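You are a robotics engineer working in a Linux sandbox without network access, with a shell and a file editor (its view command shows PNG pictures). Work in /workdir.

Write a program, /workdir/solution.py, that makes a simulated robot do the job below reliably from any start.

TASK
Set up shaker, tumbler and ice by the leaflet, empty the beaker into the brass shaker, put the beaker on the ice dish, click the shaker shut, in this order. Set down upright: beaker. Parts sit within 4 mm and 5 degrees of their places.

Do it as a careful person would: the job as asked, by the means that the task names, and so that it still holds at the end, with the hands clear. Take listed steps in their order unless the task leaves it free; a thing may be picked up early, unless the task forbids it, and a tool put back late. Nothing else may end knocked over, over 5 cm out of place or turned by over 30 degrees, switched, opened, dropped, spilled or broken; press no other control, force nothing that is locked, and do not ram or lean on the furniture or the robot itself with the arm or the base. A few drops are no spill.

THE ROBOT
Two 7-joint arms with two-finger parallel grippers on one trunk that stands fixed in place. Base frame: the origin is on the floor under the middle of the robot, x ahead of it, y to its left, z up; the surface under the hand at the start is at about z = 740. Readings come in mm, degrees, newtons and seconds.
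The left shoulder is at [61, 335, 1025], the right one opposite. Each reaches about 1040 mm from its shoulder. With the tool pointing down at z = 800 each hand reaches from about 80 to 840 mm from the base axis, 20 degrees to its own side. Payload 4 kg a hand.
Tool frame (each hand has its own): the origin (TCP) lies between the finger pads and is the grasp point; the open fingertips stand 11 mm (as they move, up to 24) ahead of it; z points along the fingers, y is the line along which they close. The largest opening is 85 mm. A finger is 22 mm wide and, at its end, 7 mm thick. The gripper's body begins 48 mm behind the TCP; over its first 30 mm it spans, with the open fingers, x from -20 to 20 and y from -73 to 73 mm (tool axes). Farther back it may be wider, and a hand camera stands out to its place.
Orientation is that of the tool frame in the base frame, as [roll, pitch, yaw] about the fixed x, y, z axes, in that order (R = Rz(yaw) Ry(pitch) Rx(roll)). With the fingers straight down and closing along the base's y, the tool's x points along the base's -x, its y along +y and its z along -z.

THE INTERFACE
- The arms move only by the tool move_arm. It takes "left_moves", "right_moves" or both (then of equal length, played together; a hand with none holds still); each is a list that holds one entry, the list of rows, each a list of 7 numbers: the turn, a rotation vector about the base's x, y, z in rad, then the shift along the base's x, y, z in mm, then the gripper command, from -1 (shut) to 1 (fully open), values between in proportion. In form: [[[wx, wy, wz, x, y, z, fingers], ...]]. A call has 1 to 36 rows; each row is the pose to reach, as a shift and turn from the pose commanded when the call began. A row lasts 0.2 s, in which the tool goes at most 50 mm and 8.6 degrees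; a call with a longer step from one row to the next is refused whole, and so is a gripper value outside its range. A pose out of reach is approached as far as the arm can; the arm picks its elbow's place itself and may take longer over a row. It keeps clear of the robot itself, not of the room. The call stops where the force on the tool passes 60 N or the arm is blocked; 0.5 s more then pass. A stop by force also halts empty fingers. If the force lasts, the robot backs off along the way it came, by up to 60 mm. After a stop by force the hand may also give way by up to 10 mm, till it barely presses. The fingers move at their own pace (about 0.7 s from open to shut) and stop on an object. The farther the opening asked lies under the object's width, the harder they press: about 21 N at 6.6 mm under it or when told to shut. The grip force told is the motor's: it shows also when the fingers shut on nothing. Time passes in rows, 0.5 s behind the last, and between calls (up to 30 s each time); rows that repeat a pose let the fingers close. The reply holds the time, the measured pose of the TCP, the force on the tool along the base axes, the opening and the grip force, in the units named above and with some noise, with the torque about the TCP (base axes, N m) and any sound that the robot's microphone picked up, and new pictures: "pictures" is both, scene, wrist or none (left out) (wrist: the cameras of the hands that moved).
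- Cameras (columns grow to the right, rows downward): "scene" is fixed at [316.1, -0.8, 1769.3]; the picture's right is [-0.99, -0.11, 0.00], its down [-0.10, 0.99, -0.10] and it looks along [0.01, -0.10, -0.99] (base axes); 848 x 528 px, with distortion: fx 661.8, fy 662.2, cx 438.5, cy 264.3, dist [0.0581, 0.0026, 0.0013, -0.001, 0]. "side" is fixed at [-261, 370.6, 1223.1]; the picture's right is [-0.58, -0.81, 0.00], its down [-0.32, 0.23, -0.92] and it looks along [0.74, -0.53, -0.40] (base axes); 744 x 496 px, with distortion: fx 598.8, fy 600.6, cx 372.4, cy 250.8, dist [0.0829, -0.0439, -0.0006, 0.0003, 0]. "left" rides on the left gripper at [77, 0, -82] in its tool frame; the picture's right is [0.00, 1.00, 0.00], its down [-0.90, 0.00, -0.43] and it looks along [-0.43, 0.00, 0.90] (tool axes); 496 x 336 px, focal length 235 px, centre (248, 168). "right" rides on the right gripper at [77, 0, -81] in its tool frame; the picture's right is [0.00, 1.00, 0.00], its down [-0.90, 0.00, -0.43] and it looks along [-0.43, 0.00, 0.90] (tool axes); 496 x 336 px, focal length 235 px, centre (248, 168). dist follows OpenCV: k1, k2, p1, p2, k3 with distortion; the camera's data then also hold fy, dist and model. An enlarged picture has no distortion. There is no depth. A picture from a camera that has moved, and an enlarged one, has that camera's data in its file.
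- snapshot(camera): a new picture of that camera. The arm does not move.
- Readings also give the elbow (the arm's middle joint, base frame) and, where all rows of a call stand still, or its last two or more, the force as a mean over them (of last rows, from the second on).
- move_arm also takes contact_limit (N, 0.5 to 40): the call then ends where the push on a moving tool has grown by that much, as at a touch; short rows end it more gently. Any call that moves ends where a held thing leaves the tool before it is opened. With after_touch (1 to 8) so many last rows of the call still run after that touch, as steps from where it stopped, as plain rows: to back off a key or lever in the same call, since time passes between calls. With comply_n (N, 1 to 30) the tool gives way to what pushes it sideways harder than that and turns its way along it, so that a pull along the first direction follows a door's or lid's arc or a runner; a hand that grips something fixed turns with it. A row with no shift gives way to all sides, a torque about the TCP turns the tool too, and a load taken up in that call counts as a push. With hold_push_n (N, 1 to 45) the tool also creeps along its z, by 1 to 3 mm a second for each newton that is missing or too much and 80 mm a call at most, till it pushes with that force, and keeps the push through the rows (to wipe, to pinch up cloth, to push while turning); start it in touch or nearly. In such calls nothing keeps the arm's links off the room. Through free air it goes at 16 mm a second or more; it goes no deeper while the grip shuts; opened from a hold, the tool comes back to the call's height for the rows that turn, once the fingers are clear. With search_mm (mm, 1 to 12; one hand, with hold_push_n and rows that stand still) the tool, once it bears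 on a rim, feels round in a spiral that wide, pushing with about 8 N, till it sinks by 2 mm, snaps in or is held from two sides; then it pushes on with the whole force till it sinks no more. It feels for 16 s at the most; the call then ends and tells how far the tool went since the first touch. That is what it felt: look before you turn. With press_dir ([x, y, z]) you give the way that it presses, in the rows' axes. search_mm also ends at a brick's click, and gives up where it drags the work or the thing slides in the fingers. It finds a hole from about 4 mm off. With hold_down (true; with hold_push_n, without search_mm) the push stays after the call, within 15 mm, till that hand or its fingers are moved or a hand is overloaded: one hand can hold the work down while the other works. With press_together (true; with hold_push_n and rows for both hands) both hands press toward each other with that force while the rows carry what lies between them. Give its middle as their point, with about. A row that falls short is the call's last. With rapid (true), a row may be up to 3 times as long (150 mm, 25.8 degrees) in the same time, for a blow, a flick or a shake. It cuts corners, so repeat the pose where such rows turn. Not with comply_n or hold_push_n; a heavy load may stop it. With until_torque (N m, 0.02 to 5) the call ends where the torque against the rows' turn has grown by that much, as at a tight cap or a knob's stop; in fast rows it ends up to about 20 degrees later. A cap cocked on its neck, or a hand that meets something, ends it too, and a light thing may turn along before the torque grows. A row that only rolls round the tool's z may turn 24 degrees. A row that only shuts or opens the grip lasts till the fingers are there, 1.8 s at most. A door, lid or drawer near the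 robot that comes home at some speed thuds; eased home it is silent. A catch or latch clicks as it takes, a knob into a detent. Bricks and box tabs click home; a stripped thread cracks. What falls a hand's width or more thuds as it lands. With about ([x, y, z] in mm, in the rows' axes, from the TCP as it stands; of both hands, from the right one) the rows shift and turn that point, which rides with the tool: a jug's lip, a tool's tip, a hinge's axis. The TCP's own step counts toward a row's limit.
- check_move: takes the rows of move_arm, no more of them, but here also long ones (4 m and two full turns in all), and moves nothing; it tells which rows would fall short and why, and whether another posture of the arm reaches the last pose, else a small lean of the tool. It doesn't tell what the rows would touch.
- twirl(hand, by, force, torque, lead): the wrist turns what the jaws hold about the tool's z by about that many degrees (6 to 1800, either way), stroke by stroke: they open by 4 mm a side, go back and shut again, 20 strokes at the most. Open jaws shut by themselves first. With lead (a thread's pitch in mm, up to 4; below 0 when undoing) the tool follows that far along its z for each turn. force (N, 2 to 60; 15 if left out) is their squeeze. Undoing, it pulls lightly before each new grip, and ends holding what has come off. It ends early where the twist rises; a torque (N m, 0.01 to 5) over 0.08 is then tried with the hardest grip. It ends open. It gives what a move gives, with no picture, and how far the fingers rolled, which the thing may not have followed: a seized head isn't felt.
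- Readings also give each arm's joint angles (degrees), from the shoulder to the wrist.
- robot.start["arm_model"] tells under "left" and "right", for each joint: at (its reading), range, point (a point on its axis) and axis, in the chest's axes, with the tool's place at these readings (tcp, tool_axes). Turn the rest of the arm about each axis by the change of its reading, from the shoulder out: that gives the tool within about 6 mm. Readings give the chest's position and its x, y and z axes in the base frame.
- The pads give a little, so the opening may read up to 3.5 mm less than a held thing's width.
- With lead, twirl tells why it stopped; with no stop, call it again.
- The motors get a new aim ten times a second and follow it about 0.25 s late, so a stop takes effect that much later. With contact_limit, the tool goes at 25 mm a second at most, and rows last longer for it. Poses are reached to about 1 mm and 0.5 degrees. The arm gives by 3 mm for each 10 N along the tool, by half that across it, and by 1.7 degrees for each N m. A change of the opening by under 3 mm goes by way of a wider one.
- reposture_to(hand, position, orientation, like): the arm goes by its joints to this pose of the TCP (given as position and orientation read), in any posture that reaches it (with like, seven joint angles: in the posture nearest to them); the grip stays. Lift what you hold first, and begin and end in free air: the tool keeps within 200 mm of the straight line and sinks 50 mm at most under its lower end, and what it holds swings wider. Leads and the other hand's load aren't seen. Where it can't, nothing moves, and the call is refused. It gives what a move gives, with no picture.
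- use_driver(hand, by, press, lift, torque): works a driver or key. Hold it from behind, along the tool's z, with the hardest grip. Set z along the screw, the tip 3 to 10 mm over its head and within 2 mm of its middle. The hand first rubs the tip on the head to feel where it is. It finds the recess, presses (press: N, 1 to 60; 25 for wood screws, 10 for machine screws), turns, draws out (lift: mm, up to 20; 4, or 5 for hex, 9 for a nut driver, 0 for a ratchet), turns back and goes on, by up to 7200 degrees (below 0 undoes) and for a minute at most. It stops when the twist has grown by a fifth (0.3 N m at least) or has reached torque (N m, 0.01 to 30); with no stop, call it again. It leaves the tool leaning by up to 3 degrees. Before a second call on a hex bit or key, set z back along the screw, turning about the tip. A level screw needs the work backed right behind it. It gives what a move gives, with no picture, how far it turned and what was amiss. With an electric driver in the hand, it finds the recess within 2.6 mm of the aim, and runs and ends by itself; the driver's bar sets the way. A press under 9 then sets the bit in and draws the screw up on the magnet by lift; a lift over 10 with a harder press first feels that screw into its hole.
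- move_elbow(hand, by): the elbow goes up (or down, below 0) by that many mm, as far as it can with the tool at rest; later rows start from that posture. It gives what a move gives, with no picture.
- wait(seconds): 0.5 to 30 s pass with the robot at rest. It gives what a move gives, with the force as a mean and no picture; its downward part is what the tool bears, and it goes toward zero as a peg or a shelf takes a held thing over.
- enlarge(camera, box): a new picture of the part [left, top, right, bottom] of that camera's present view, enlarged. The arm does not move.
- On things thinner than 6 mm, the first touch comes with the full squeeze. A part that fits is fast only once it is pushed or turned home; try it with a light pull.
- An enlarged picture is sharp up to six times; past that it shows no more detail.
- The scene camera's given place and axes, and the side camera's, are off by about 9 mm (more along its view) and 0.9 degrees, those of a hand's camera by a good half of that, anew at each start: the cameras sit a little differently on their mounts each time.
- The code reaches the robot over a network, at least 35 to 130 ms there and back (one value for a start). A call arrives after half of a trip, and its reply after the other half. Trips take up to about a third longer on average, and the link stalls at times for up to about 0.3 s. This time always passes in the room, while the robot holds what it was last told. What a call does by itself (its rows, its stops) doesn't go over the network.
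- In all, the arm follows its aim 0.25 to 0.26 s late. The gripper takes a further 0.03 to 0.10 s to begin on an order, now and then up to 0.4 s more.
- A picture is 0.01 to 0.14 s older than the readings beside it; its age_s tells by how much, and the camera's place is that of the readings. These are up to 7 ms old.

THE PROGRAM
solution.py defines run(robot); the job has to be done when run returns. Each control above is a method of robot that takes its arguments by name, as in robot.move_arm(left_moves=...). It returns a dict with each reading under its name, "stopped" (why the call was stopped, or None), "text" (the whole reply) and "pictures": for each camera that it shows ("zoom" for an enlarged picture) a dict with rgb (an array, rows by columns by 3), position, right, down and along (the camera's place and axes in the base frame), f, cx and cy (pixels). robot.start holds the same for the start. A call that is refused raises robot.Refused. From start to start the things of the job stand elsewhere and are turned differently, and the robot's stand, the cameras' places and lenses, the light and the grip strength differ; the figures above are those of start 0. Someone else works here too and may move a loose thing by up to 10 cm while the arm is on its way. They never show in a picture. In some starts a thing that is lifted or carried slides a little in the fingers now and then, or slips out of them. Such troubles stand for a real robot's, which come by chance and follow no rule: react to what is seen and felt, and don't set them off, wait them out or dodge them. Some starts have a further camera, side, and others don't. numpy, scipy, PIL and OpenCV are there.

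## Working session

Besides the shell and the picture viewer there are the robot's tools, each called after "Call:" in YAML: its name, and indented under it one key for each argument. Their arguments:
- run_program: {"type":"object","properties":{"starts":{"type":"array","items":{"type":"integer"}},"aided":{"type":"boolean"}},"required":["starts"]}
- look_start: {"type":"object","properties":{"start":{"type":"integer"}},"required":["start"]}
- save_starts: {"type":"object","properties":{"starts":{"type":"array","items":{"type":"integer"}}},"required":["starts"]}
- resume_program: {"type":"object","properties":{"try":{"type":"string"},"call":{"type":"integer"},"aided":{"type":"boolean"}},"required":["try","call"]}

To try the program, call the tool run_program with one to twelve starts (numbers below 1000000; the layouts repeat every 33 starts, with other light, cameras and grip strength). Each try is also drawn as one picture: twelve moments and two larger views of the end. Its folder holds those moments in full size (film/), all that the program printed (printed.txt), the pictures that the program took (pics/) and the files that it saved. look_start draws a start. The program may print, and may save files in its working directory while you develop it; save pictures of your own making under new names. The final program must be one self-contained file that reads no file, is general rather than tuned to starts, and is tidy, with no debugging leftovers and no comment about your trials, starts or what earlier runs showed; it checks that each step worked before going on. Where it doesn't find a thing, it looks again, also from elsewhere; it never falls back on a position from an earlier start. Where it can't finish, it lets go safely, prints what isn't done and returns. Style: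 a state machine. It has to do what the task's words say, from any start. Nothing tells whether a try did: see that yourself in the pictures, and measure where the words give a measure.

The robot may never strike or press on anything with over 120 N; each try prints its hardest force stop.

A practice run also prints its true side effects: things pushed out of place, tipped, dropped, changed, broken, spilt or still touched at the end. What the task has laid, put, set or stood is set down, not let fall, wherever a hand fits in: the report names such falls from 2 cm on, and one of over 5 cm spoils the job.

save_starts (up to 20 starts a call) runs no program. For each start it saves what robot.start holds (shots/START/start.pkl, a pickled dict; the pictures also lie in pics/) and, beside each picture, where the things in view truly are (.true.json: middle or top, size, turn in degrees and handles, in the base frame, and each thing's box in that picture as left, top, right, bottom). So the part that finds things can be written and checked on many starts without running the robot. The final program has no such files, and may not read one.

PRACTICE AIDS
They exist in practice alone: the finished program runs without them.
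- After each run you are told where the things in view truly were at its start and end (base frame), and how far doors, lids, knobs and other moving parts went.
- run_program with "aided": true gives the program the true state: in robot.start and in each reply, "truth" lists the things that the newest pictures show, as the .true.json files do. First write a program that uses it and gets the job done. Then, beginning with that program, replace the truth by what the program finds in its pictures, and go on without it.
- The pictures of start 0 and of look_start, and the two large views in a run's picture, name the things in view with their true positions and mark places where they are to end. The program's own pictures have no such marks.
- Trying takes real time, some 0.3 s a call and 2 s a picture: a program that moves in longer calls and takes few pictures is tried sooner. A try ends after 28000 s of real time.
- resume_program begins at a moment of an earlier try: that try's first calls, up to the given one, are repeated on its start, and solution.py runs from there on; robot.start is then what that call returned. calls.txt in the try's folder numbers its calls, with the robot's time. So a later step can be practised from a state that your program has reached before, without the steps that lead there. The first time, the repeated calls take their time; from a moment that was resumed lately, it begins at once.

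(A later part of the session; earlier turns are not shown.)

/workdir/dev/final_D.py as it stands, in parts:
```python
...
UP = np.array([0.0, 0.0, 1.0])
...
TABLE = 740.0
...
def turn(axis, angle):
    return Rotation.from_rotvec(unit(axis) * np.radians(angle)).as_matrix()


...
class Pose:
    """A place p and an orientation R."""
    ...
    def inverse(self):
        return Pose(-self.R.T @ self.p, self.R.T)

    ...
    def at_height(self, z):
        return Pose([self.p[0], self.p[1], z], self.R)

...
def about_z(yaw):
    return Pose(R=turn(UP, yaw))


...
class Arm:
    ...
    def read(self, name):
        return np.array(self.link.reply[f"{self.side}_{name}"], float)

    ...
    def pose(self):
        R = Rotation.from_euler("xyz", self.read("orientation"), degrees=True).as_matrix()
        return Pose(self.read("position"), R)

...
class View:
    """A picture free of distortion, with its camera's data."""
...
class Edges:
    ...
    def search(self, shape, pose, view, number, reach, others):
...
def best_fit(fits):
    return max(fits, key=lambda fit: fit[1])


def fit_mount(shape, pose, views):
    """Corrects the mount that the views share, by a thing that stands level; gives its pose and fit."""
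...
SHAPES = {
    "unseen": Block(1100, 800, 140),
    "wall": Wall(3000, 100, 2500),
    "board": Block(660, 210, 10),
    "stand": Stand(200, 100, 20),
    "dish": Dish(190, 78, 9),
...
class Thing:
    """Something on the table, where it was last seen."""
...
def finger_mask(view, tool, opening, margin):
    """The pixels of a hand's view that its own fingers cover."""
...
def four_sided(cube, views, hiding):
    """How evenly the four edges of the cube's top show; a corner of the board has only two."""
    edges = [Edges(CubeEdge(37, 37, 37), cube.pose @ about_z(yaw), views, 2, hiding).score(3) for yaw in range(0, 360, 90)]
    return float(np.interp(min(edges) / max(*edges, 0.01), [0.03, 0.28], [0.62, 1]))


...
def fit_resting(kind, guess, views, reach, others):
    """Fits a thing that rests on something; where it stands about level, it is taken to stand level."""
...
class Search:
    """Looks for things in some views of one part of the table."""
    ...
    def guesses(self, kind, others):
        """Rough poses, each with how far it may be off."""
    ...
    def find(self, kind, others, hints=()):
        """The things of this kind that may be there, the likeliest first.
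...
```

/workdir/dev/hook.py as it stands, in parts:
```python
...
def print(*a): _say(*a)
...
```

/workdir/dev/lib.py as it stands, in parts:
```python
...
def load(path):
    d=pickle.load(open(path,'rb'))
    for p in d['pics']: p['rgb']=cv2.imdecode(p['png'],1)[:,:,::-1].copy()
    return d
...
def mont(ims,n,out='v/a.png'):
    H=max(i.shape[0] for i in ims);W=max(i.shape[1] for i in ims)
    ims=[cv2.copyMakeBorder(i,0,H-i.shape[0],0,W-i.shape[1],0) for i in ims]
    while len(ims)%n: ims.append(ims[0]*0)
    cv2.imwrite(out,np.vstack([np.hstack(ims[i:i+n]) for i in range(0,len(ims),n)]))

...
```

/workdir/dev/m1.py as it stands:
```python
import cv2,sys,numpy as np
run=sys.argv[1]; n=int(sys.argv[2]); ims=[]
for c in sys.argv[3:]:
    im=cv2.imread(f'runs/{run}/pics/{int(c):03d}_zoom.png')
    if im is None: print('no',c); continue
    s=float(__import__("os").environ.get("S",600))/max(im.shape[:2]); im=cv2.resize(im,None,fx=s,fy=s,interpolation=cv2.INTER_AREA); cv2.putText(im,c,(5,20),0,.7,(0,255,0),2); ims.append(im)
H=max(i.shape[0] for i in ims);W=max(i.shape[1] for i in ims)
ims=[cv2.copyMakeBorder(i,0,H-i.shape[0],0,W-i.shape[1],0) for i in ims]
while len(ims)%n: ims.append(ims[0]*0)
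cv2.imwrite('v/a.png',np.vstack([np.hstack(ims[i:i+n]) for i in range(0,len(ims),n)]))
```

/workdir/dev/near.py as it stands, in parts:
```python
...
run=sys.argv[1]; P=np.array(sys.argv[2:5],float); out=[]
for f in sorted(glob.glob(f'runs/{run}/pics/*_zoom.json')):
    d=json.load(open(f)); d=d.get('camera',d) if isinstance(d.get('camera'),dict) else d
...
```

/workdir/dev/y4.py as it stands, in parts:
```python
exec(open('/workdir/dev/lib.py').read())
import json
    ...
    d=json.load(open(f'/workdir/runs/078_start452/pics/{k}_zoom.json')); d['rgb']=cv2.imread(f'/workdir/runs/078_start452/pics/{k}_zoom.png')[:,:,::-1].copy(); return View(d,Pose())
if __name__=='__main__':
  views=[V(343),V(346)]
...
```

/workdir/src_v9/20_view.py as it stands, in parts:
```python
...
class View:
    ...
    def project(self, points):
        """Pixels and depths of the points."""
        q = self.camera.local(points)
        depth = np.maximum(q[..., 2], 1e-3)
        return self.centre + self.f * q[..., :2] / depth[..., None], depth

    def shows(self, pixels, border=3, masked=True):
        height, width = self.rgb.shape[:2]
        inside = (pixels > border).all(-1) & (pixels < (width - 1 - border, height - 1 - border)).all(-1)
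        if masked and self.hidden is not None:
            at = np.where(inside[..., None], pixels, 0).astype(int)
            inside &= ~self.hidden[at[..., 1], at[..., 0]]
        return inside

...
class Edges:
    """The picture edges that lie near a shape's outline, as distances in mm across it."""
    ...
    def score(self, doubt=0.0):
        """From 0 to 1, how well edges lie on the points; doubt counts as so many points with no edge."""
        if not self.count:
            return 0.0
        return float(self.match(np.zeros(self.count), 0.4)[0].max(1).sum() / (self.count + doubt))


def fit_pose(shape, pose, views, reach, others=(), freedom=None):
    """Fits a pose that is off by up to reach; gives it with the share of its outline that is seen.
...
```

```bash
cd /workdir && cat > dev/z2.py <<'E'
import sys
for run,a,b in zip(sys.argv[1::3],sys.argv[2::3],sys.argv[3::3]):
    C=[l.split() for l in open(f'runs/{run}/calls.txt') if l[0].isdigit()]; t=[float(c[1]) for c in C]
    print(run,' '.join((f'e#{c[0]}' if c[3]=='enlarge' else 'c' if c[3]=='check_move' else (c[3][:4] if c[3]!='move_arm' else '')+f'{t[i]-t[i-1]:.1f}') for i,c in enumerate(C) if int(a)<=int(c[0])<=int(b)),t[int(a)],t[min(int(b),len(t)-1)]);print()
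E
python3 dev/z2.py 087_start485 340 420 087_start486 390 480 078_start452 470 600 078_start453 355 400 087_start479 355 400; grep -h -A9 "choose cap" runs/0[4-6]*/log.txt | grep -v "^--" | grep "choose cap\|reposture" | cut -c1-90 | sed 's/^\[[^]]*\]//; s/head [-0-9]*//' | sort | uniq -c | sort -rn | head -20; sed -n 1,125p src/50_plan.py
```

```text
087_start485 2.2 e#341 0.9 2.9 1.3 1.7 e#346 c 3.5 e#349 e#350 1.9 1.4 3.0 1.1 2.1 c 2.6 e#358 c 4.8 e#361 c 2.9 e#364 1.1 3.0 1.2 1.7 e#369 c 4.4 e#372 e#373 1.7 1.4 1.7 1.0 2.1 c 2.0 e#381 2.0 repo5.8 c 1.9 e#386 c 2.6 1.5 4.6 1.7 1.6 4.6 1.7 c 4.0 c 4.9 e#399 1.1 3.0 1.8 1.7 e#404 c 2.6 c 1.8 e#409 e#410 e#411 e#412 c 2.9 e#415 e#416 e#417 e#418 c 3.0 478.3 595.0

087_start486 0.8 2.9 1.2 1.5 e#394 c 3.6 e#397 e#398 1.7 1.4 1.6 1.3 2.0 c 2.3 e#406 c 4.3 e#409 c 2.4 1.5 4.7 1.5 1.5 4.5 1.5 c 5.0 e#420 0.8 2.9 1.6 1.6 e#425 c 2.2 c 1.0 repo10.5 c 0.9 e#433 e#434 e#435 e#436 c 2.8 e#439 e#440 e#441 e#442 c 3.4 e#445 e#446 e#447 e#448 c 4.5 e#451 e#452 e#453 e#454 c 2.1 e#457 e#458 e#459 e#460 c 3.0 e#463 e#464 e#465 e#466 c 1.9 e#469 e#470 e#471 e#472 c 3.2 c 2.6 e#477 e#478 e#479 e#480 518.2 618.4

078_start452 1.3 3.2 1.1 2.0 c 2.2 e#476 c 4.5 e#479 2.4 repo8.3 c 1.6 e#484 0.9 3.0 1.7 1.6 e#489 c 4.3 e#492 e#493 1.9 1.2 1.7 1.2 2.1 c 2.2 e#501 c 4.7 e#504 c 2.5 1.5 4.4 1.7 1.5 4.5 1.6 c 3.9 c 4.9 e#517 0.8 3.0 1.8 2.4 1.9 c 5.4 c 3.2 e#527 e#528 e#529 e#530 1.4 repo9.0 c 2.1 e#535 e#536 e#537 e#538 c 1.3 e#541 e#542 e#543 e#544 c 4.9 c 4.7 e#549 0.8 3.0 1.7 1.7 e#554 c 3.3 e#557 e#558 1.8 1.3 4.7 1.1 2.1 c 1.9 e#566 c 3.2 e#569 c 2.3 1.5 4.9 1.6 1.8 4.9 1.6 c 4.6 684.6 867.4

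078_start453 c 2.4 1.5 4.7 1.6 1.5 4.5 1.6 c 5.0 e#365 1.0 3.0 1.7 1.6 e#370 c 4.1 e#373 e#374 1.8 1.2 4.8 1.0 2.0 c 4.5 e#382 c 4.2 e#385 c 2.3 1.5 4.5 1.6 1.5 4.2 1.6 c 4.7 515.6 592.2

087_start479 e#355 c 2.5 1.6 4.5 1.5 1.4 4.4 1.6 c 2.9 e#366 1.0 2.9 1.7 1.5 e#371 c 4.2 e#374 e#375 1.7 1.2 4.7 0.9 2.0 c 1.9 e#383 c 3.3 e#386 1.6 repo5.2 c 1.4 1.4 4.2 1.5 1.4 4.7 1.5 c 3.8 498.0 574.8

     30  choose cap right grip [ 0.  0. 32.]  lean 0
      6    reposture right
      4  choose cap right grip [ 0.  0. 32.]  lean 15
      2  choose cap right grip [-3.6  0.  29.5]  lean 15
      2  choose cap left grip [ 0.  0. 32.]  lean 16
      1  choose cap right grip [-0.  -3.6 29.5]  lean 15
      1  choose cap right grip [ 3.6  0.  29.5]  lean 1
      1  choose cap right grip [ 3.5 -0.9 29.5]  lean 15
      1  choose cap right grip [ 3.5  0.9 29.5]  lean 2
      1  choose cap right grip [ 3.1  1.8 29.5]  lean 3
      1  choose cap right grip [ 0.  0. 32.]  lean 21
      1  choose cap right grip [ 0.  0. 32.]  lean 17
      1  choose cap right grip [ 0.  0. 32.]  lean 16
# ---------------------------------------------------------------- planning

class Hold:
    """How a kind of thing is held: the opening on approach, the width held, and the grips.

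    A grip is the hand's lean from above towards the side, the TCP's height over the thing's foot,
    how far the TCP stays short of the thing's axis, and what that grip costs. A rim is pinched to one side.
    """

    def __init__(self, opening, width, yaws, grips, sides=(0,)):
        self.opening, self.width, self.yaws = opening, width, np.arange(0, 360, yaws)
        self.grips = [(Pose(UP * height, tool_axes(0, lean)) @ Pose([0, side, -short]), cost)
                      for (lean, height, short, cost), side in product(grips, sides)]


HOLDS = {
    "shaker": Hold(85, 76, 15, [(70, 62, 4, 0), (80, 60, 0, 0.7), (60, 76, 7, 1), (85, 66, 0, 1.2), (90, 72, 0, 2)]),
    "tumbler": Hold(85, 65, 15, [(0, 47, 0, 0), (20, 50, 0, 1), (-12, 48, 0, 1), (40, 48, 0, 2.5), (68, 48, 0, 4)]),
    "cube": Hold(52, 37, 90, [(0, 47, 0, 0)]),
    "dish": Hold(85, 78, 180, [(0, 18.5, 0, 0), (25, 21, 0, 1), (-15, 20, 0, 1)]),
    "beaker": Hold(85, 56, 15, [(65, 62, 0, 0), (78, 64, 0, 0.7), (52, 68, 0, 1)]),
    "strainer": Hold(36, 16, 15, [(0, 35, 0, 0), (18, 22, 15, 1.5), (-15, 22, 15, 1.5)]),
    "lid": Hold(62, 40, 15, [(0, 62, 0, 0), (18, 50, 14, 1.5), (-15, 50, 14, 1.5)]),
    "cap": Hold(66, 46.5, 15, [(0, 27, 0, 0), (0, 32, 0, 1), (18, 16, 14, 1.5), (-15, 16, 14, 1.5)]),
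}
# Grips that turn a thing by a quarter turn or more: the hand comes in leaning one way, and leaves leaning the other.
RIGHTING_HOLDS = {
    "tumbler": Hold(85, 64, 15, [(55, 42, 6, 0), (-35, 42, 6, 0)]),
    "strainer": Hold(85, 81, 15, [(-96, 8, 6, 0), (116, 8, 6, 0), (-86, 8, 6, 0), (106, 8, 6, 0)]),
    "lid": Hold(62, 40, 15, [(-55, 56, 14, 0), (-65, 55, 14, 0), (70, 55, 14, 0), (80, 54, 14, 0),
                             (102, 54, 12, 0), (-102, 54, 12, 0)]),
    "cap": Hold(66, 46.5, 15, [(55, 17.5, 13, 0), (-35, 17, 13, 0), (-125, 6.5, 13, 0), (145, 6.5, 13, 0)]),
}
LID_BY_ITS_RIM = Hold(26, 5, 15, [(180, -14, 0, 0)], sides=(42, -42))
HALF_WAY_TILTS = {"tumbler": 87, "strainer": 61, "lid": 117, "cap": 90}
STAND_OFF = 70.0


def has_fallen(thing):
    return thing.kind in RIGHTING_HOLDS and thing.pose.tilt > 60


def hold_for(thing):
    if thing.kind == "lid" and thing.pose.tilt > 150:
        return LID_BY_ITS_RIM
    return (RIGHTING_HOLDS if has_fallen(thing) else HOLDS)[thing.kind]


def backed_off(tool, distance=STAND_OFF):
    return tool @ Pose(-distance * UP)


def between_pads(pose, meant):
    """A thing's pose in the tool frame once the pads have centred it and squared it up as it was meant to be."""
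    sway = np.degrees(rotvec(pose.R @ meant.R.T)[1])
    return Pose([pose.p[0], meant.p[1], pose.p[2]], turn([0, 1, 0], sway) @ meant.R)


class Body:
    """The hand at some opening, with the thing it holds, whose pose is in the tool frame."""

    FAR = 70.0

    def __init__(self, opening, held=None):
        self.centres, self.radii = hand_body(opening)
        if held:
            skin = held.pose(held.shape.skin())
            self.centres, self.radii = np.vstack([self.centres, skin]), np.append(self.radii, np.zeros(len(skin)))

    def gaps(self, poses, things):
        """For each pose the gap to the table and to each of the things."""
        points = np.array([pose(self.centres) for pose in poses])
        gaps = [(points[..., 2] - self.radii).min(1) - TABLE]
        for thing in things:
            near = np.linalg.norm(points - thing.centre, axis=-1) - self.radii < thing.size + self.FAR
            distance = np.full(near.shape, np.inf)
            distance[near] = thing.distance(points[near])
            gaps.append((distance - self.radii).min(1))
        return np.minimum(np.transpose(gaps), self.FAR)

    def crowding(self, poses, things):
        """For each pose a cost that grows as the hand gets nearer to things, and is endless where it touches."""
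        gaps = self.gaps(poses, things)
        return np.where(gaps.min(1) < 1, np.inf, (40 / (np.maximum(gaps, 0) + 2) ** 1.5).sum(1))


def strain(arm, poses, postures, margins):
    """A cost for postures near a joint's end, wound up, drawn in, or reaching over to the other side."""
    wrists = np.array([backed_off(pose, WRIST).p for pose in poses])
    wound = (((postures - Kinematics.EASY) / [250, 150, 120, 150, 120, 150, 130]) ** 2).sum(1)
    drawn_in = np.clip((8 - postures[:, 1]) / 10, 0, 1)
    across = np.maximum(0, -arm.sign * wrists[:, 1]) / 120
    at_trunk = (wrists[:, 0] < 200) & (np.abs(wrists[:, 1]) < 260)
    return np.where((margins < 4) | at_trunk, np.inf, (np.maximum(0, 28 - margins) / 10) ** 2 + wound + drawn_in + across)


def effort(arm, poses):
    return strain(arm, poses, *arm.kinematics.easy_postures(poses))


def heading_of(tool):
    return azimuth_of(tool.R[:, 1]) + 90


def crossing(start, end, count, long_way=False):
    """Poses on the line from start to end, turning about the vertical the short or the long way round."""
    spin = wrap(heading_of(end) - heading_of(start))
    spin -= np.copysign(360, spin) * long_way
    unspun = Pose(end.p, turn(UP, -spin) @ end.R)
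    between = [(part, start.towards(unspun, part)) for part in np.linspace(0, 1, count)]
    return [Pose(pose.p, turn(UP, spin * part) @ pose.R) for part, pose in between]


def raised(pose, height):
    return pose.at_height(max(height, pose.p[2]))


def route(body, start, end, things, long_way, room):
    """The lowest way from start to end that goes up, over and down and leaves that much room to the things."""
    count = int(max(start.gap(end)[0] / 20, 30 if long_way else start.gap(end)[1] / 10)) + 2
    for height in np.arange(end.p[2], max(end.p[2] + 1, 1160), 20):
        ends = raised(start, height), raised(end, height)
        if body.gaps(crossing(*ends, count, long_way), things).min() > room:
            return crossing(*ends, 9, long_way) + [end]
    return None
```

```bash
cd /workdir && S=640 python3 dev/m1.py 087_start458 3 204 207 210 && cp v/a.png v/b.png; cat dev/lib.py | head -40; sed -n 1,60p src/20_view.py
```

```text
import pickle,glob,time,sys,os
for _f in sorted(glob.glob('/workdir/src/*.py')): exec(compile(open(_f).read(),_f,'exec'))
np.set_printoptions(precision=2,suppress=True,linewidth=170)
def load(path):
    d=pickle.load(open(path,'rb'))
    for p in d['pics']: p['rgb']=cv2.imdecode(p['png'],1)[:,:,::-1].copy()
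    return d
def draw(view,shape,pose,im=None,col=(0,255,0),sc=1):
    if im is None: im=cv2.resize(view.rgb[:,:,::-1],None,fx=sc,fy=sc,interpolation=cv2.INTER_CUBIC)
    P,T=shape.outline(pose.local(view.camera.p))
    for u in view.project(pose(P))[0]:
        u=(u+.5)*sc-.5
        if abs(u).max()<5000: cv2.circle(im,tuple(int(a) for a in np.round(u*16)),12,col,-1,cv2.LINE_AA,4)
    return im
def mont(ims,n,out='v/a.png'):
    H=max(i.shape[0] for i in ims);W=max(i.shape[1] for i in ims)
    ims=[cv2.copyMakeBorder(i,0,H-i.shape[0],0,W-i.shape[1],0) for i in ims]
    while len(ims)%n: ims.append(ims[0]*0)
    cv2.imwrite(out,np.vstack([np.hstack(ims[i:i+n]) for i in range(0,len(ims),n)]))

def stitch(tiles):
    p=dict(tiles[0]); p['rgb']=np.hstack([np.vstack([tiles[0]['rgb'],tiles[1]['rgb']]),np.vstack([tiles[2]['rgb'],tiles[3]['rgb']])]); return p
KIND={'brass shaker':'shaker','low tumbler':'tumbler','big ice cube':'cube','beaker':'beaker','ice dish':'dish','strainer insert':'strainer','domed shaker lid':'lid','shaker cap':'cap','slate stand':'stand','leaflet':'leaflet','shaker board':'board'}
def prepare(s):
    d=load(f'data/s{s}.pkl'); st=Pose(*d['stand0']) if 'stand0' in d else Pose([518,-70,770],turn(UP,90)); st=st.at_height(750)
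    views=[];ice=[]
    for side in HANDS:
        m=Pose();V=[];raw=[]
        for i in range(6):
            p=stitch([p for p in d['pics'] if p['tag']==f'tile{i}' and p.get('side')==side]); v=View(p,m); v.hidden=finger_mask(v,Pose(*p['tool']),p['width'],7); V.append(v); raw.append(p)
        st,sc=fit_mount(SHAPES['stand'],st,V)
        for v,p in zip(V,raw): v.hidden=finger_mask(v,Pose(*p['tool']),p['width'],2.5)
        views+=V
        for p in d['pics']:
            if p.get('side')==side and p['tag'][:-1]=='ice':
                v=View(p,m); v.hidden=finger_mask(v,Pose(*p['tool']),p['width'],2.5); ice.append(v)
    T={}
    for t in d['truth']:
        if not any(np.linalg.norm(np.array(t['centre'])-u['centre'])<5 for u in T.get(KIND[t['name']],[])): T.setdefault(KIND[t['name']],[]).append(t)
    return st,views,ice,T
# ---------------------------------------------------------------- pictures

class View:
    """A picture free of distortion, with its camera's data."""

    def __init__(self, picture, mount=None, hidden=None):
        self.rgb = picture["rgb"]
        self.f, self.centre = float(picture["f"]), np.array([picture["cx"], picture["cy"]], float) - 0.5
        axes = np.column_stack([picture[name] for name in ("right", "down", "along")])
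        self.told = Pose(picture["position"], Rotation.from_matrix(axes).as_matrix())
        self.mount = mount or Pose()
        self.hidden = hidden
        self._slopes = {}

    @property
    def camera(self):
        return self.told @ self.mount

    def project(self, points):
        """Pixels and depths of the points."""
        q = self.camera.local(points)
        depth = np.maximum(q[..., 2], 1e-3)
        return self.centre + self.f * q[..., :2] / depth[..., None], depth

    def shows(self, pixels, border=3, masked=True):
        height, width = self.rgb.shape[:2]
        inside = (pixels > border).all(-1) & (pixels < (width - 1 - border, height - 1 - border)).all(-1)
        if masked and self.hidden is not None:
            at = np.where(inside[..., None], pixels, 0).astype(int)
            inside &= ~self.hidden[at[..., 1], at[..., 0]]
        return inside

    def colours(self, points):
        """Which of the points the picture shows, and the colours there."""
        pixels = self.project(points)[0]
        shown = self.shows(pixels)
        at = np.round(pixels[shown]).astype(int)
        return shown, self.rgb[at[:, 1], at[:, 0]].astype(float)

    def slopes(self, by_warmth):
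        """How the colour changes at each pixel; or just its warmth, in which shadows and gleams make no edges."""
        if by_warmth not in self._slopes:
            image = np.dstack([60 * np.exp(np.clip(warmth(self.rgb), 0.03, 0.25) / 0.25)] * 3) if by_warmth else self.rgb
            self._slopes[by_warmth] = colour_slopes(image, 0.8)
        return self._slopes[by_warmth]

    def plan(self, grid, z):
        """The picture as a map of the level plane at height z, and where that map is valid."""
        camera = self.camera
        K = np.array([[self.f, 0, self.centre[0]], [0, self.f, self.centre[1]], [0, 0, 1]])
        onto = np.column_stack([[grid.step, 0, 0], [0, grid.step, 0], np.append(grid.low, z) - camera.p])
        H = K @ camera.R.T @ onto
        free = np.ones(self.rgb.shape[:2], np.uint8) if self.hidden is None else (~self.hidden).astype(np.uint8)
        warped = cv2.warpPerspective(self.rgb, H, grid.size, flags=cv2.INTER_LINEAR | cv2.WARP_INVERSE_MAP,
                                     borderMode=cv2.BORDER_REPLICATE)
        valid = cv2.warpPerspective(free, H, grid.size, flags=cv2.INTER_NEAREST | cv2.WARP_INVERSE_MAP)
        ahead = H[2, 0] * np.arange(grid.size[0]) + H[2, 1] * np.arange(grid.size[1])[:, None] + H[2, 2] > 0
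        return warped, (valid > 0) & ahead
```

View /workdir/v/b.png

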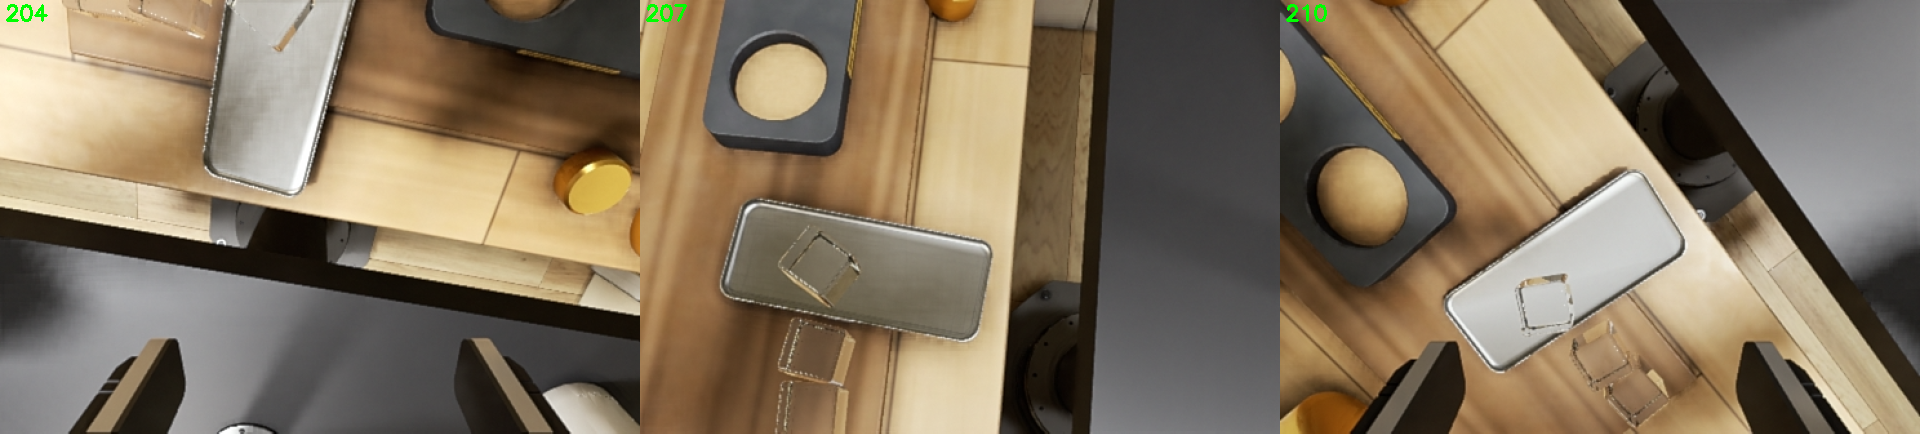

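```bash
cd /workdir && cat > dev/z3.py <<'E'
exec(open('/workdir/dev/lib.py').read())
import json
run=os.environ.get('RUN','087_start458')
def pic(n):
    d=json.load(open(f'runs/{run}/pics/{n:03d}_zoom.json')); d['rgb']=cv2.imread(f'runs/{run}/pics/{n:03d}_zoom.png')[:,:,::-1].copy(); return d
N=sorted(int(f.split('/')[-1][:3]) for f in glob.glob(f'runs/{run}/pics/*_zoom.json'))
CAM=Pose([77,0,-82],Rotation.from_matrix(np.column_stack([[0,1,0],[-.9,0,-.43],[-.43,0,.9]])).as_matrix())
groups=[]
for n in N:
    if groups and groups[-1][-1]==n-1: groups[-1].append(n)
    else: groups.append([n])
def view(g,m):
    p=pic(g[0])
    if len(g)==4:
        t=[pic(n)['rgb'] for n in g]; p['rgb']=np.vstack([np.hstack(t[:2]),np.hstack(t[2:])])
    v=View(p,m); v.hidden=finger_mask(v,v.told@CAM.inverse(),85,7 if len(g)==4 else 2.5); return v
mr,ml=Pose(),Pose()
VR=[view(g,mr) for g in groups[:6]]; VL=[view(g,ml) for g in groups[6:12]]
st=Pose([418,-170,750],turn(UP,90))
for V in (VR,VL):
    f=[]
    for y in (0,180):
        V[0].mount.p,V[0].mount.R=np.zeros(3),np.eye(3); f.append((*fit_mount(SHAPES['stand'],st@about_z(y),V),V[0].mount.p,V[0].mount.R))
    st,sc,V[0].mount.p,V[0].mount.R=best_fit(f); print(st.p,st.yaw,sc)
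things={'stand':Thing('stand',st),'board':Thing('board',st.at_height(TABLE))}
views=VR+VL; S=Search(views,st.p+[50,0,0],np.array([290,480]))
show=lambda L:[print('  ',t.kind,round(t.score,2),t.centre,round(t.pose.yaw),round(t.pose.tilt)) for t in L]
if __name__=='__main__':
  for k in ('leaflet','dish'):
    f=S.find(k,list(things.values())); show(f[:3]); things[k]=f[0]
  show(Search(views,things['dish'].centre,200).find('cube',list(things.values()))[:6])
  print([(g[0],len(g)) for g in groups[:70]])
E
time python3 dev/z3.py; python3 - <<'E'
import cv2,numpy as np
ims=[cv2.resize(cv2.imread(f'/workdir/runs/{r}/pics/{n}_zoom.png'),(480,325)) for r,n in (('087_start485',404),('087_start486',425),('078_start453',370),('087_start479',371))]
cv2.imwrite('/workdir/v/a.png',np.hstack(ims))
E
```

```text
[ 417.5  -168.88  750.  ] 90.13736833112924 0.7521378650118028
[ 417.29 -170.14  750.  ] 90.06986513120839 0.8150242590248308
   leaflet 0.16 [235.49 297.84 806.25] 0 0
   leaflet 0.16 [235.49 297.83 806.25] 0 0
   leaflet 0.12 [235.53 259.59 806.25] 0 0
   dish 0.59 [340.82  18.64 754.53] 175 0
   dish 0.33 [732.74 -52.68 744.71] 74 8
   dish 0.09 [ 766.23 -121.86  764.52] -10 19
   cube 0.49 [362.76  25.24 772.53] 62 0
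   cube 0.3 [357.88  83.14 768.5 ] 82 0
   cube 0.28 [496.43 109.68 770.75] 1 8
   cube 0.21 [482.92 177.   758.88] -1 4
   cube 0.16 [332.56  52.42 775.05] 74 9
[(13, 4), (20, 4), (26, 4), (33, 4), (39, 4), (46, 4), (55, 4), (62, 4), (68, 4), (75, 4), (81, 4), (88, 4), (95, 4), (102, 4), (108, 4), (115, 4), (124, 4), (130, 4), (137, 4), (143, 4), (150, 4), (156, 4), (163, 4), (169, 4), (178, 4), (184, 4), (190, 4), (197, 4), (204, 1), (207, 1), (210, 1), (214, 4), (220, 4), (227, 4), (233, 4), (244, 4), (250, 4), (257, 4), (263, 4), (270, 4), (276, 4), (282, 4), (288, 4), (297, 4), (303, 4), (309, 4), (316, 4), (322, 4), (329, 4), (335, 4), (343, 4), (349, 4), (356, 4), (367, 1), (370, 1), (374, 4), (380, 4), (386, 4), (392, 4), (400, 4), (407, 4), (413, 4), (419, 4), (425, 4), (432, 4), (438, 4), (444, 4), (452, 4), (458, 4), (465, 4)]
real	0m5.903s
user	0m5.787s
sys	0m0.136s
[ WARN:0@0.005] global loadsave.cpp:275 findDecoder imread_('/workdir/runs/087_start485/pics/404_zoom.png'): can't open/read file: check file path/integrity
Traceback (most recent call last):
  File "<stdin>", line 2, in <module>
cv2.error: OpenCV(4.12.0) /io/opencv/modules/imgproc/src/resize.cpp:4208: error: (-215:Assertion failed) !ssize.empty() in function 'resize'
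```

View /workdir/v/a.png

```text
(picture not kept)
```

```bash
cd /workdir && sed -n '/^class Edges/,/^def fit_mount/p' src/20_view.py; sed -n '/^class Cube/,/^class Dish/p' src/30_shapes.py | head -70; cat > dev/z4.py <<'E'
__name__='x'
exec(open('/workdir/dev/z3.py').read())
things['dish']=S.find('dish',list(things.values()))[0]; O=list(things.values())
T=[Pose([356,124,750],turn(UP,2)),Pose([358,84,750],turn(UP,-8)),Pose([363,25,754],turn(UP,-31))]
def side(g):
    p=pic(g[0]); return p['position']
ims=[]
for g in groups[:31]+[[367],[370]]:
    v=view(g,mr if g[0]<50 else ml)
    sc=[Edges(SHAPES['cube'],p,[v],3,[]).score() if v.shows(v.project(p.p)[0]) else -1 for p in T]
    if max(sc)>0: print(g[0],len(g),v.told.p.round(),round(np.linalg.norm(v.told.p-T[1].p)),round(v.f),np.round(sc,2))
    if 50<g[0]<92:
        u=v.project(T[1].p+20*UP)[0].astype(int); im=np.pad(v.rgb,((150,150),(150,150),(0,0)))[max(0,u[1]):u[1]+300,max(0,u[0]):u[0]+300,::-1]
        if im.size: ims.append(im)
mont(ims,6,'v/b.png')
for p in T: t=fit_resting('cube',p,views,4,O); show([t]); print(four_sided(t,views,[]),fit_pose(SHAPES['cube'],p,views,4)[1])
print([g[0].p.round() for g in Search(views,things['dish'].centre,200).guesses('cube',O)])
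E
python3 dev/z4.py; python3 - <<'E'
import cv2,numpy as np,os
f=lambda r,n:next(p for p in (f'/workdir/runs/{r}/pics/{n+k}_zoom.png' for k in (0,1,-1,2)) if os.path.exists(p))
ims=[cv2.resize(cv2.imread(f(r,n)),(480,325)) for r,n in (('087_start485',404),('087_start486',425),('078_start453',370),('087_start479',371))]
b=cv2.imread('/workdir/v/b.png'); a=np.hstack(ims); b=cv2.copyMakeBorder(b,0,0,0,a.shape[1]-b.shape[1],0)
cv2.imwrite('/workdir/v/a.png',np.vstack([a,b]))
E
```

```text
class Edges:
    """The picture edges that lie near a shape's outline, as distances in mm across it."""

    KEPT = 5

    def __init__(self, shape, pose, views, reach, others=()):
        parts = [self.search(shape, pose, view, k, reach, others) for k, view in enumerate(views)]
        parts = [part for part in parts if part]
        self.count = sum(len(part[0]) for part in parts)
        if parts:
            self.points, self.normals, self.offsets, self.strengths, self.grain, self.view = (
                np.concatenate(a) for a in zip(*parts))

    def search(self, shape, pose, view, number, reach, others):
        camera = view.camera
        pixel, depth = view.project(pose(shape.middle))
        if not view.shows(pixel, -view.f * (shape.radius + shape.height) / depth, masked=False):
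            return None
        points, tangents = shape.outline(pose.local(camera.p))
        points, tangents = pose(points), tangents @ pose.R.T
        pixels, depth = view.project(points)
        keep = view.shows(pixels) & (depth > 30)
        for other in others:
            keep[keep] = ~other.hides(points[keep], camera.p)
        if keep.sum() < 4:
            return None
        points, tangents, pixels, depth = (a[keep] for a in (points, tangents, pixels, depth))
        normals = unit(np.cross(points - camera.p, tangents))
        flat = (normals @ camera.R)[:, :2]
        grain = depth / view.f * np.linalg.norm(flat, axis=1)
        flat = unit(flat).astype(np.float32)
        span = int(np.clip(reach / np.median(grain), 3, 150)) + 1
        path = pixels[:, None] + np.arange(-span, span + 1)[:, None] * flat[:, None]
        slopes = cv2.remap(view.slopes(shape.by_warmth), path.astype(np.float32), None, cv2.INTER_LINEAR)
        strength = np.maximum(edge_strength(slopes, flat[:, :1], flat[:, 1:]), 0) * view.shows(path, 1)
        before, here, after = strength[:, :-2], strength[:, 1:-1], strength[:, 2:]
        tops = np.where((here > before) & (here >= after), here, 0)
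        where = np.arange(1 - span, span) + 0.5 * (before - after) / np.minimum(before - 2 * here + after, -1e-9)
        best = np.argsort(-tops / (1 + (where / span) ** 2), axis=1)[:, :self.KEPT]
        tops, where = np.take_along_axis(tops, best, 1), np.take_along_axis(where, best, 1)
        offsets = np.where(tops > 0, where, 1e3) * grain[:, None]
        strengths = tops ** 2 / (tops ** 2 + shape.contrast ** 2)
        return points, normals, offsets, strengths, grain, np.full(len(points), number)

    def levers(self, about):
        """How far a shift and a turn about that point carry each point across the outline."""
        return np.hstack([self.normals, np.cross(self.points - about, self.normals)])

    def match(self, moved, slack):
        width = np.hypot(slack, 0.7 * self.grain)
        return self.strengths * np.exp(-0.5 * ((self.offsets - moved[..., None]) / width[:, None]) ** 2), width

    def settle(self, levers, starts, stiffness, slacks, rest=0.0):
        """From each start, the small move that lays the outline best onto edges; gives the best one."""
        moves = np.array(starts, float)
        for slack in slacks:
            for _ in range(3):
                fit, width = self.match(moves @ levers.T, slack)
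                total = fit.sum(2)
                goal = (fit * self.offsets).sum(2) / (total + 1e-9)
                weighted = (total / (total + 0.15) / width ** 2)[:, :, None] * levers
                moves = np.linalg.solve(levers.T @ weighted + np.diag(stiffness),
                                        ((goal[:, None] @ weighted)[:, 0] + stiffness * rest)[..., None])[..., 0]
        merit = self.match(moves @ levers.T, slacks[-1])[0].max(2).sum(1)
        return moves[np.argmax(merit - 0.1 * (moves - rest) ** 2 @ stiffness)]

    def score(self, doubt=0.0):
        """From 0 to 1, how well edges lie on the points; doubt counts as so many points with no edge."""
        if not self.count:
            return 0.0
        return float(self.match(np.zeros(self.count), 0.4)[0].max(1).sum() / (self.count + doubt))


def fit_pose(shape, pose, views, reach, others=(), freedom=None):
    """Fits a pose that is off by up to reach; gives it with the share of its outline that is seen.

    freedom holds how far the pose is expected to shift along, and turn about, the base's axes.
    """
    freedom = np.array(freedom if freedom is not None else [30, 30, 30, 30, 30, 30], float)
    freedom[3:] = np.radians(freedom[3:])
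    spread = np.minimum(freedom, 0.5 * reach / np.array([1, 1, 1] + [1.5 * shape.radius] * 3))
    starts = np.vstack([np.zeros(6), np.random.default_rng(0).normal(size=(11, 6)) * spread])
    done = np.zeros(6)
    for width, slacks in ((1.5 * reach, (reach / 3, reach / 6)), (reach / 2 + 1, (reach / 6, 0.7)), (2, (0.5, 0.3))):
        edges = Edges(shape, pose, views, width, others)
        if edges.count < 12:
            return pose, 0.0
        middle = pose(shape.middle)
        move = edges.settle(edges.levers(middle), starts, 1 / freedom ** 2, slacks, -done)
        pose = pose.turned(Rotation.from_rotvec(move[3:]).as_matrix(), middle).shifted(move[:3])
        done, starts = done + move, np.zeros((1, 6))
    return pose, Edges(shape, pose, views, 2, others).score(0.4 * min(shape.radius, 45) * len(views) ** 0.5)


def best_fit(fits):
    return max(fits, key=lambda fit: fit[1])


def fit_mount(shape, pose, views):
class Cube(Block):
    contrast, clear = 0.02, True

    def outline(self, eye):
        seen, lines = eye - self.middle, []
        for along, a, b in ((0, 1, 2), (1, 2, 0), (2, 0, 1)):
            for sa, sb in ((1, 1), (1, -1), (-1, 1), (-1, -1)):
                if sa * seen[a] > 18.5 or sb * seen[b] > 18.5:
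                    mid = self.middle + 17.7 * (sa * np.eye(3)[a] + sb * np.eye(3)[b])
                    lines.append(stroke(mid - 14 * np.eye(3)[along], mid + 14 * np.eye(3)[along], 3))
        return joined(lines) if lines else (np.zeros((0, 3)), np.zeros((0, 3)))


class CubeFromAbove(Cube):
    """Its rounded corners tell it from a cube that shows through it."""

    contrast = 0.05

    def outline(self, eye):
        return oblong(18.5, 18.5, 3, 34, 20)


class CubeEdge(Cube):
    """One edge of its top."""

    LINE = stroke([17.7, -14, 36.2], [17.7, 14, 36.2], 3.3)

    def outline(self, eye):
        return self.LINE


class Leaflet(Shape):
    """The card on its easel; its origin is the middle of its lower edge, and it leans back along x."""

    radius, height = 290.0, 265.0
    SLOPE = np.array([153.0, 0.0, 265.0])
    middle = SLOPE / 4

    def outline(self, eye):
        side = np.array([0, 210.0, 0])
        return joined([stroke(-side, side, 6)] + [stroke(s * side, s * side + self.SLOPE / 2, 6) for s in (1, -1)])

    def distance(self, points):
        x, y, z = np.moveaxis(points, -1, 0)
        out = np.stack([points @ unit([-self.SLOPE[2], 0, self.SLOPE[0]]), np.abs(y) - 210, z - 265, x - 200], -1)
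        return np.linalg.norm(np.maximum(out, 0), axis=-1) + np.minimum(out.max(-1), 0)


class Round(Shape):
    """A body of revolution, by its profile of (radius, height) and the rings that show as edges.

    With a bead, its one ring is the middle of a round rim of that radius. Rings of the radii in under show from below.
    """

    def __init__(self, profile, rings, bead=0.0, clear=False, under=()):
        self.profile, self.rings, self.bead, self.clear = np.array(profile, float), rings, bead, clear
        self.under = [(radius, 0) for radius in under]
        self.contrast = 0.03 if clear else 0.04
        self.radius, self.height = self.profile.max(0)
        self.middle = UP * self.height / 2
        steps = np.diff(self.profile, axis=0)
        self.normals = np.vstack([[0, -1], unit(np.column_stack([steps[:, 1], -steps[:, 0]])), [0, 1]])

    def radius_at(self, z):
        return np.interp(z, self.profile[:, 1], self.profile[:, 0])

    def skin(self):
        """Points on its surface, the lowest first."""
        heights = np.union1d(self.profile[:, 1], np.arange(0, self.height, 12))
        return np.vstack([circle(self.radius_at(z), z, 16)[0] for z in heights])
[ 417.5  -168.88  750.  ] 90.13736833112924 0.7521378650118028
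[ 417.29 -170.14  750.  ] 90.06986513120839 0.8150242590248308
20 4 [ 438. -379. 1143.] 612 470 [-1.   -1.    0.55]
33 4 [ 460. -326. 1052.] 519 470 [-1.   -1.    0.34]
39 4 [ 389. -169. 1059.] 401 470 [0.48 0.59 0.31]
46 4 [ 400. -143. 1059.] 385 470 [-1.    0.34  0.25]
55 4 [ 433.  115. 1149.] 407 470 [0.59 0.6  0.57]
62 4 [ 442.   51. 1142.] 403 470 [0.32 0.53 0.6 ]
68 4 [ 420.   91. 1148.] 403 470 [0.46 0.47 0.59]
75 4 [ 540.  -44. 1050.] 374 470 [0.36 0.44 0.57]
81 4 [ 376. -113. 1053.] 362 470 [-1.   -1.    0.34]
88 4 [ 397. -177. 1058.] 406 470 [0.43 0.51 0.35]
95 4 [ 330.  173. 1099.] 362 470 [0.29 0.31 0.53]
102 4 [ 501.   91. 1129.] 405 470 [-1.  -1.   0.5]
108 4 [ 468.  -31. 1090.] 376 470 [0.08 0.28 0.5 ]
115 4 [ 322.  -56. 1101.] 379 470 [0.28 0.43 0.49]
137 4 [ 472. -306. 1091.] 531 470 [-1.   -1.    0.06]
163 4 [ 471. -307. 1091.] 531 470 [-1.   -1.    0.15]
178 4 [ 331.  174. 1100.] 362 470 [0.23 0.32 0.48]
184 4 [ 500.   93. 1128.] 404 470 [-1.   -1.    0.55]
190 4 [ 469.  -30. 1090.] 375 470 [0.08 0.47 0.54]
197 4 [ 320.  -56. 1100.] 379 470 [0.28 0.39 0.38]
204 1 [ 321.  -12. 1046.] 314 300 [-1.   -1.    0.29]
207 1 [ 255.  129. 1110.] 377 396 [0.49 0.49 0.46]
210 1 [ 280.  -10. 1053.] 327 302 [0.2  0.36 0.28]
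367 1 [ 361.    8. 1042.] 302 247 [0.39 0.42 0.19]
370 1 [ 321.    9. 1138.] 397 327 [0.37 0.32 0.42]
   cube 0.46 [355.7  123.05 768.5 ] 4 0
1.0 0.45950911471136396
   cube 0.5 [357.88  83.31 768.5 ] -7 0
1.0 0.4998120596268339
   cube 0.48 [362.76  25.24 772.53] -28 0
1.0 0.4833050419128503
[array([363.,  23., 754.]), array([358.,  83., 750.]), array([356., 122., 750.]), array([482., 173., 750.]), array([496., 110., 750.]), array([359.,  66., 754.]), array([341., 122., 750.]), array([335.,  52., 759.]), array([338.,  87., 750.]), array([204.,  71., 740.])]
Traceback (most recent call last):
  File "<stdin>", line 3, in <module>
  File "<stdin>", line 2, in <lambda>
StopIteration
```

View /workdir/v/a.png

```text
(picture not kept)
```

```bash
cd /workdir && cat > dev/z5.py <<'E'
__name__='x'
exec(open('/workdir/dev/z3.py').read())
O=list(things.values())
print([(g[0].p.round(),round(g[0].yaw)) for g in S.guesses('leaflet',O)])
S2=Search(views,st.p+[250,0,0],np.array([110,480]))
print([(g[0].p.round(),round(g[0].yaw)) for g in S2.guesses('leaflet',O)])
show(S2.find('leaflet',O))
E
python3 dev/z5.py; python3 - <<'E'
import glob,re,numpy as np
R=[]
for f in glob.glob('/workdir/runs/0[3-8]*/log.txt'):
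    t=open(f).read(); m=re.search(r'stock leaflet (\S+) \[([^\]]*)\]',t); s=re.findall(r'stand[^\[\n]*\[([^\]]*)\]',t)
    if m and s: R.append((int(f.split('start')[1].split('/')[0])%33,float(m[1]),*(np.array(m[2].split(),float)-np.array(s[0].split(),float))[:2].round()))
R=np.array(R); print(len(R)); print(R[np.argsort(R[:,1])][:12].tolist()); print(R[np.argsort(R[:,2])][:10].tolist(),R.min(0),R.max(0))
E
ls runs/087_start485/pics | grep png | cut -c1-3 | awk '$1>395&&$1<412' | tr '\n' ' '; ls runs/087_start486/pics | grep png | cut -c1-3 | awk '$1>415&&$1<436' | tr '\n' ' '; ls runs/078_start453/pics | tail -3
```

```text
[ 417.5  -168.88  750.  ] 90.13736833112924 0.7521378650118028
[ 417.29 -170.14  750.  ] 90.06986513120839 0.8150242590248308
[(array([193., 306., 740.]), 0), (array([193., 274., 740.]), 0), (array([197., 242., 740.]), 0), (array([197., 210., 740.]), 0)]
[(array([ 665., -150.,  740.]), -18), (array([ 673., -118.,  740.]), -18), (array([685., -86., 740.]), -18), (array([ 653., -182.,  740.]), -15)]
   leaflet 0.52 [ 700.43 -161.98  806.25] -17 0
   leaflet 0.48 [ 698.45 -168.59  806.26] -17 0
   leaflet 0.46 [ 704.67 -147.71  806.25] -17 0
   leaflet 0.41 [ 718.3  -101.78  806.25] -17 0
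42
[[16.0, 0.26, 816.0, -128.0], [14.0, 0.28, 726.0, -61.0], [16.0, 0.3, 817.0, -125.0], [24.0, 0.32, 763.0, -25.0], [30.0, 0.33, 889.0, 76.0], [14.0, 0.33, 726.0, -61.0], [30.0, 0.33, 889.0, 75.0], [14.0, 0.34, 725.0, -61.0], [18.0, 0.34, 683.0, 12.0], [16.0, 0.36, 816.0, -126.0], [14.0, 0.36, 726.0, -61.0], [17.0, 0.43, 725.0, -1.0]]
[[2.0, 0.6, 628.0, -62.0], [2.0, 0.54, 628.0, -71.0], [26.0, 0.54, 666.0, 32.0], [26.0, 0.5, 669.0, 22.0], [18.0, 0.34, 683.0, 12.0], [12.0, 0.45, 691.0, -189.0], [12.0, 0.57, 691.0, -189.0], [13.0, 0.56, 696.0, -117.0], [13.0, 0.65, 696.0, -117.0], [8.0, 0.49, 712.0, -100.0]] [ 1.00e+00  2.60e-01  6.28e+02 -2.07e+02] [3.00e+01 6.80e-01 8.89e+02 7.60e+01]
396 399 402 408 411 416 417 420 421 422 423 429 435 419_zoom.png
422_zoom.json
422_zoom.png
```

```bash
cd /workdir && python3 - <<'E'
import glob,json,numpy as np,cv2,re
D={}
for f in glob.glob('/workdir/shots/*/pics/*.true.json')+glob.glob('/workdir/shots/*/*.true.json'):
    s=int(f.split('/')[3]); j=json.load(open(f)); j=j if isinstance(j,list) else next(v for v in j.values() if isinstance(v,list))
    for t in j: D.setdefault(s%33,{})[t['name']]=t.get('centre') or t.get('middle')
print(sorted((round(d['leaflet'][0]-d['slate stand'][0]),round(d['leaflet'][1]-d['slate stand'][1]),s) for s,d in D.items() if 'leaflet' in d and 'slate stand' in d))
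L={}
for f in glob.glob('/workdir/runs/0[2-8]*/log.txt'):
    m=re.search(r'stock leaflet (\S+) \[([^\]]*)\]',open(f).read()); s=int(f.split('start')[1].split('/')[0])%33
    if m and 'slate stand' in D.get(s,{}): L.setdefault(s,set()).add((int(round(float(m[2].split()[0])-D[s]['slate stand'][0],-1)),float(m[1])))
print(len(L),sorted((min(v)[0],min(a[1] for a in v),s) for s,v in L.items()))
ims=[cv2.resize(cv2.imread(f'/workdir/runs/{r}/pics/{n}_zoom.png'),(480,325)) for r,n in (('087_start485',411),('087_start485',416),('087_start486',429),('087_start486',435)) if cv2.imread(f'/workdir/runs/{r}/pics/{n}_zoom.png') is not None]
cv2.imwrite('/workdir/v/c.png',np.hstack(ims))
E
ls runs/087_start485/pics | grep png | cut -c1-3 | awk '$1>405&&$1<450' | tr '\n' ' '; echo; ls runs/087_start486/pics | grep png | cut -c1-3 | awk '$1>425&&$1<470' | tr '\n' ' '
```

```text
[(315, -40, 14), (316, 7, 2), (316, 69, 9), (327, -17, 12), (337, 14, 0)]
15 [(250, 0.56, 27), (260, 0.28, 14), (260, 0.43, 17), (260, 0.52, 1), (260, 0.54, 2), (260, 0.57, 20), (270, 0.45, 12), (270, 0.46, 23), (270, 0.49, 28), (280, 0.56, 13), (280, 0.63, 4), (290, 0.45, 8), (290, 0.54, 7), (290, 0.63, 15), (300, 0.5, 26)]
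408 411 412 420 426 440 445 
429 435 438 439 447 450 462 467 [ WARN:0@0.112] global loadsave.cpp:275 findDecoder imread_('/workdir/runs/087_start485/pics/416_zoom.png'): can't open/read file: check file path/integrity
```

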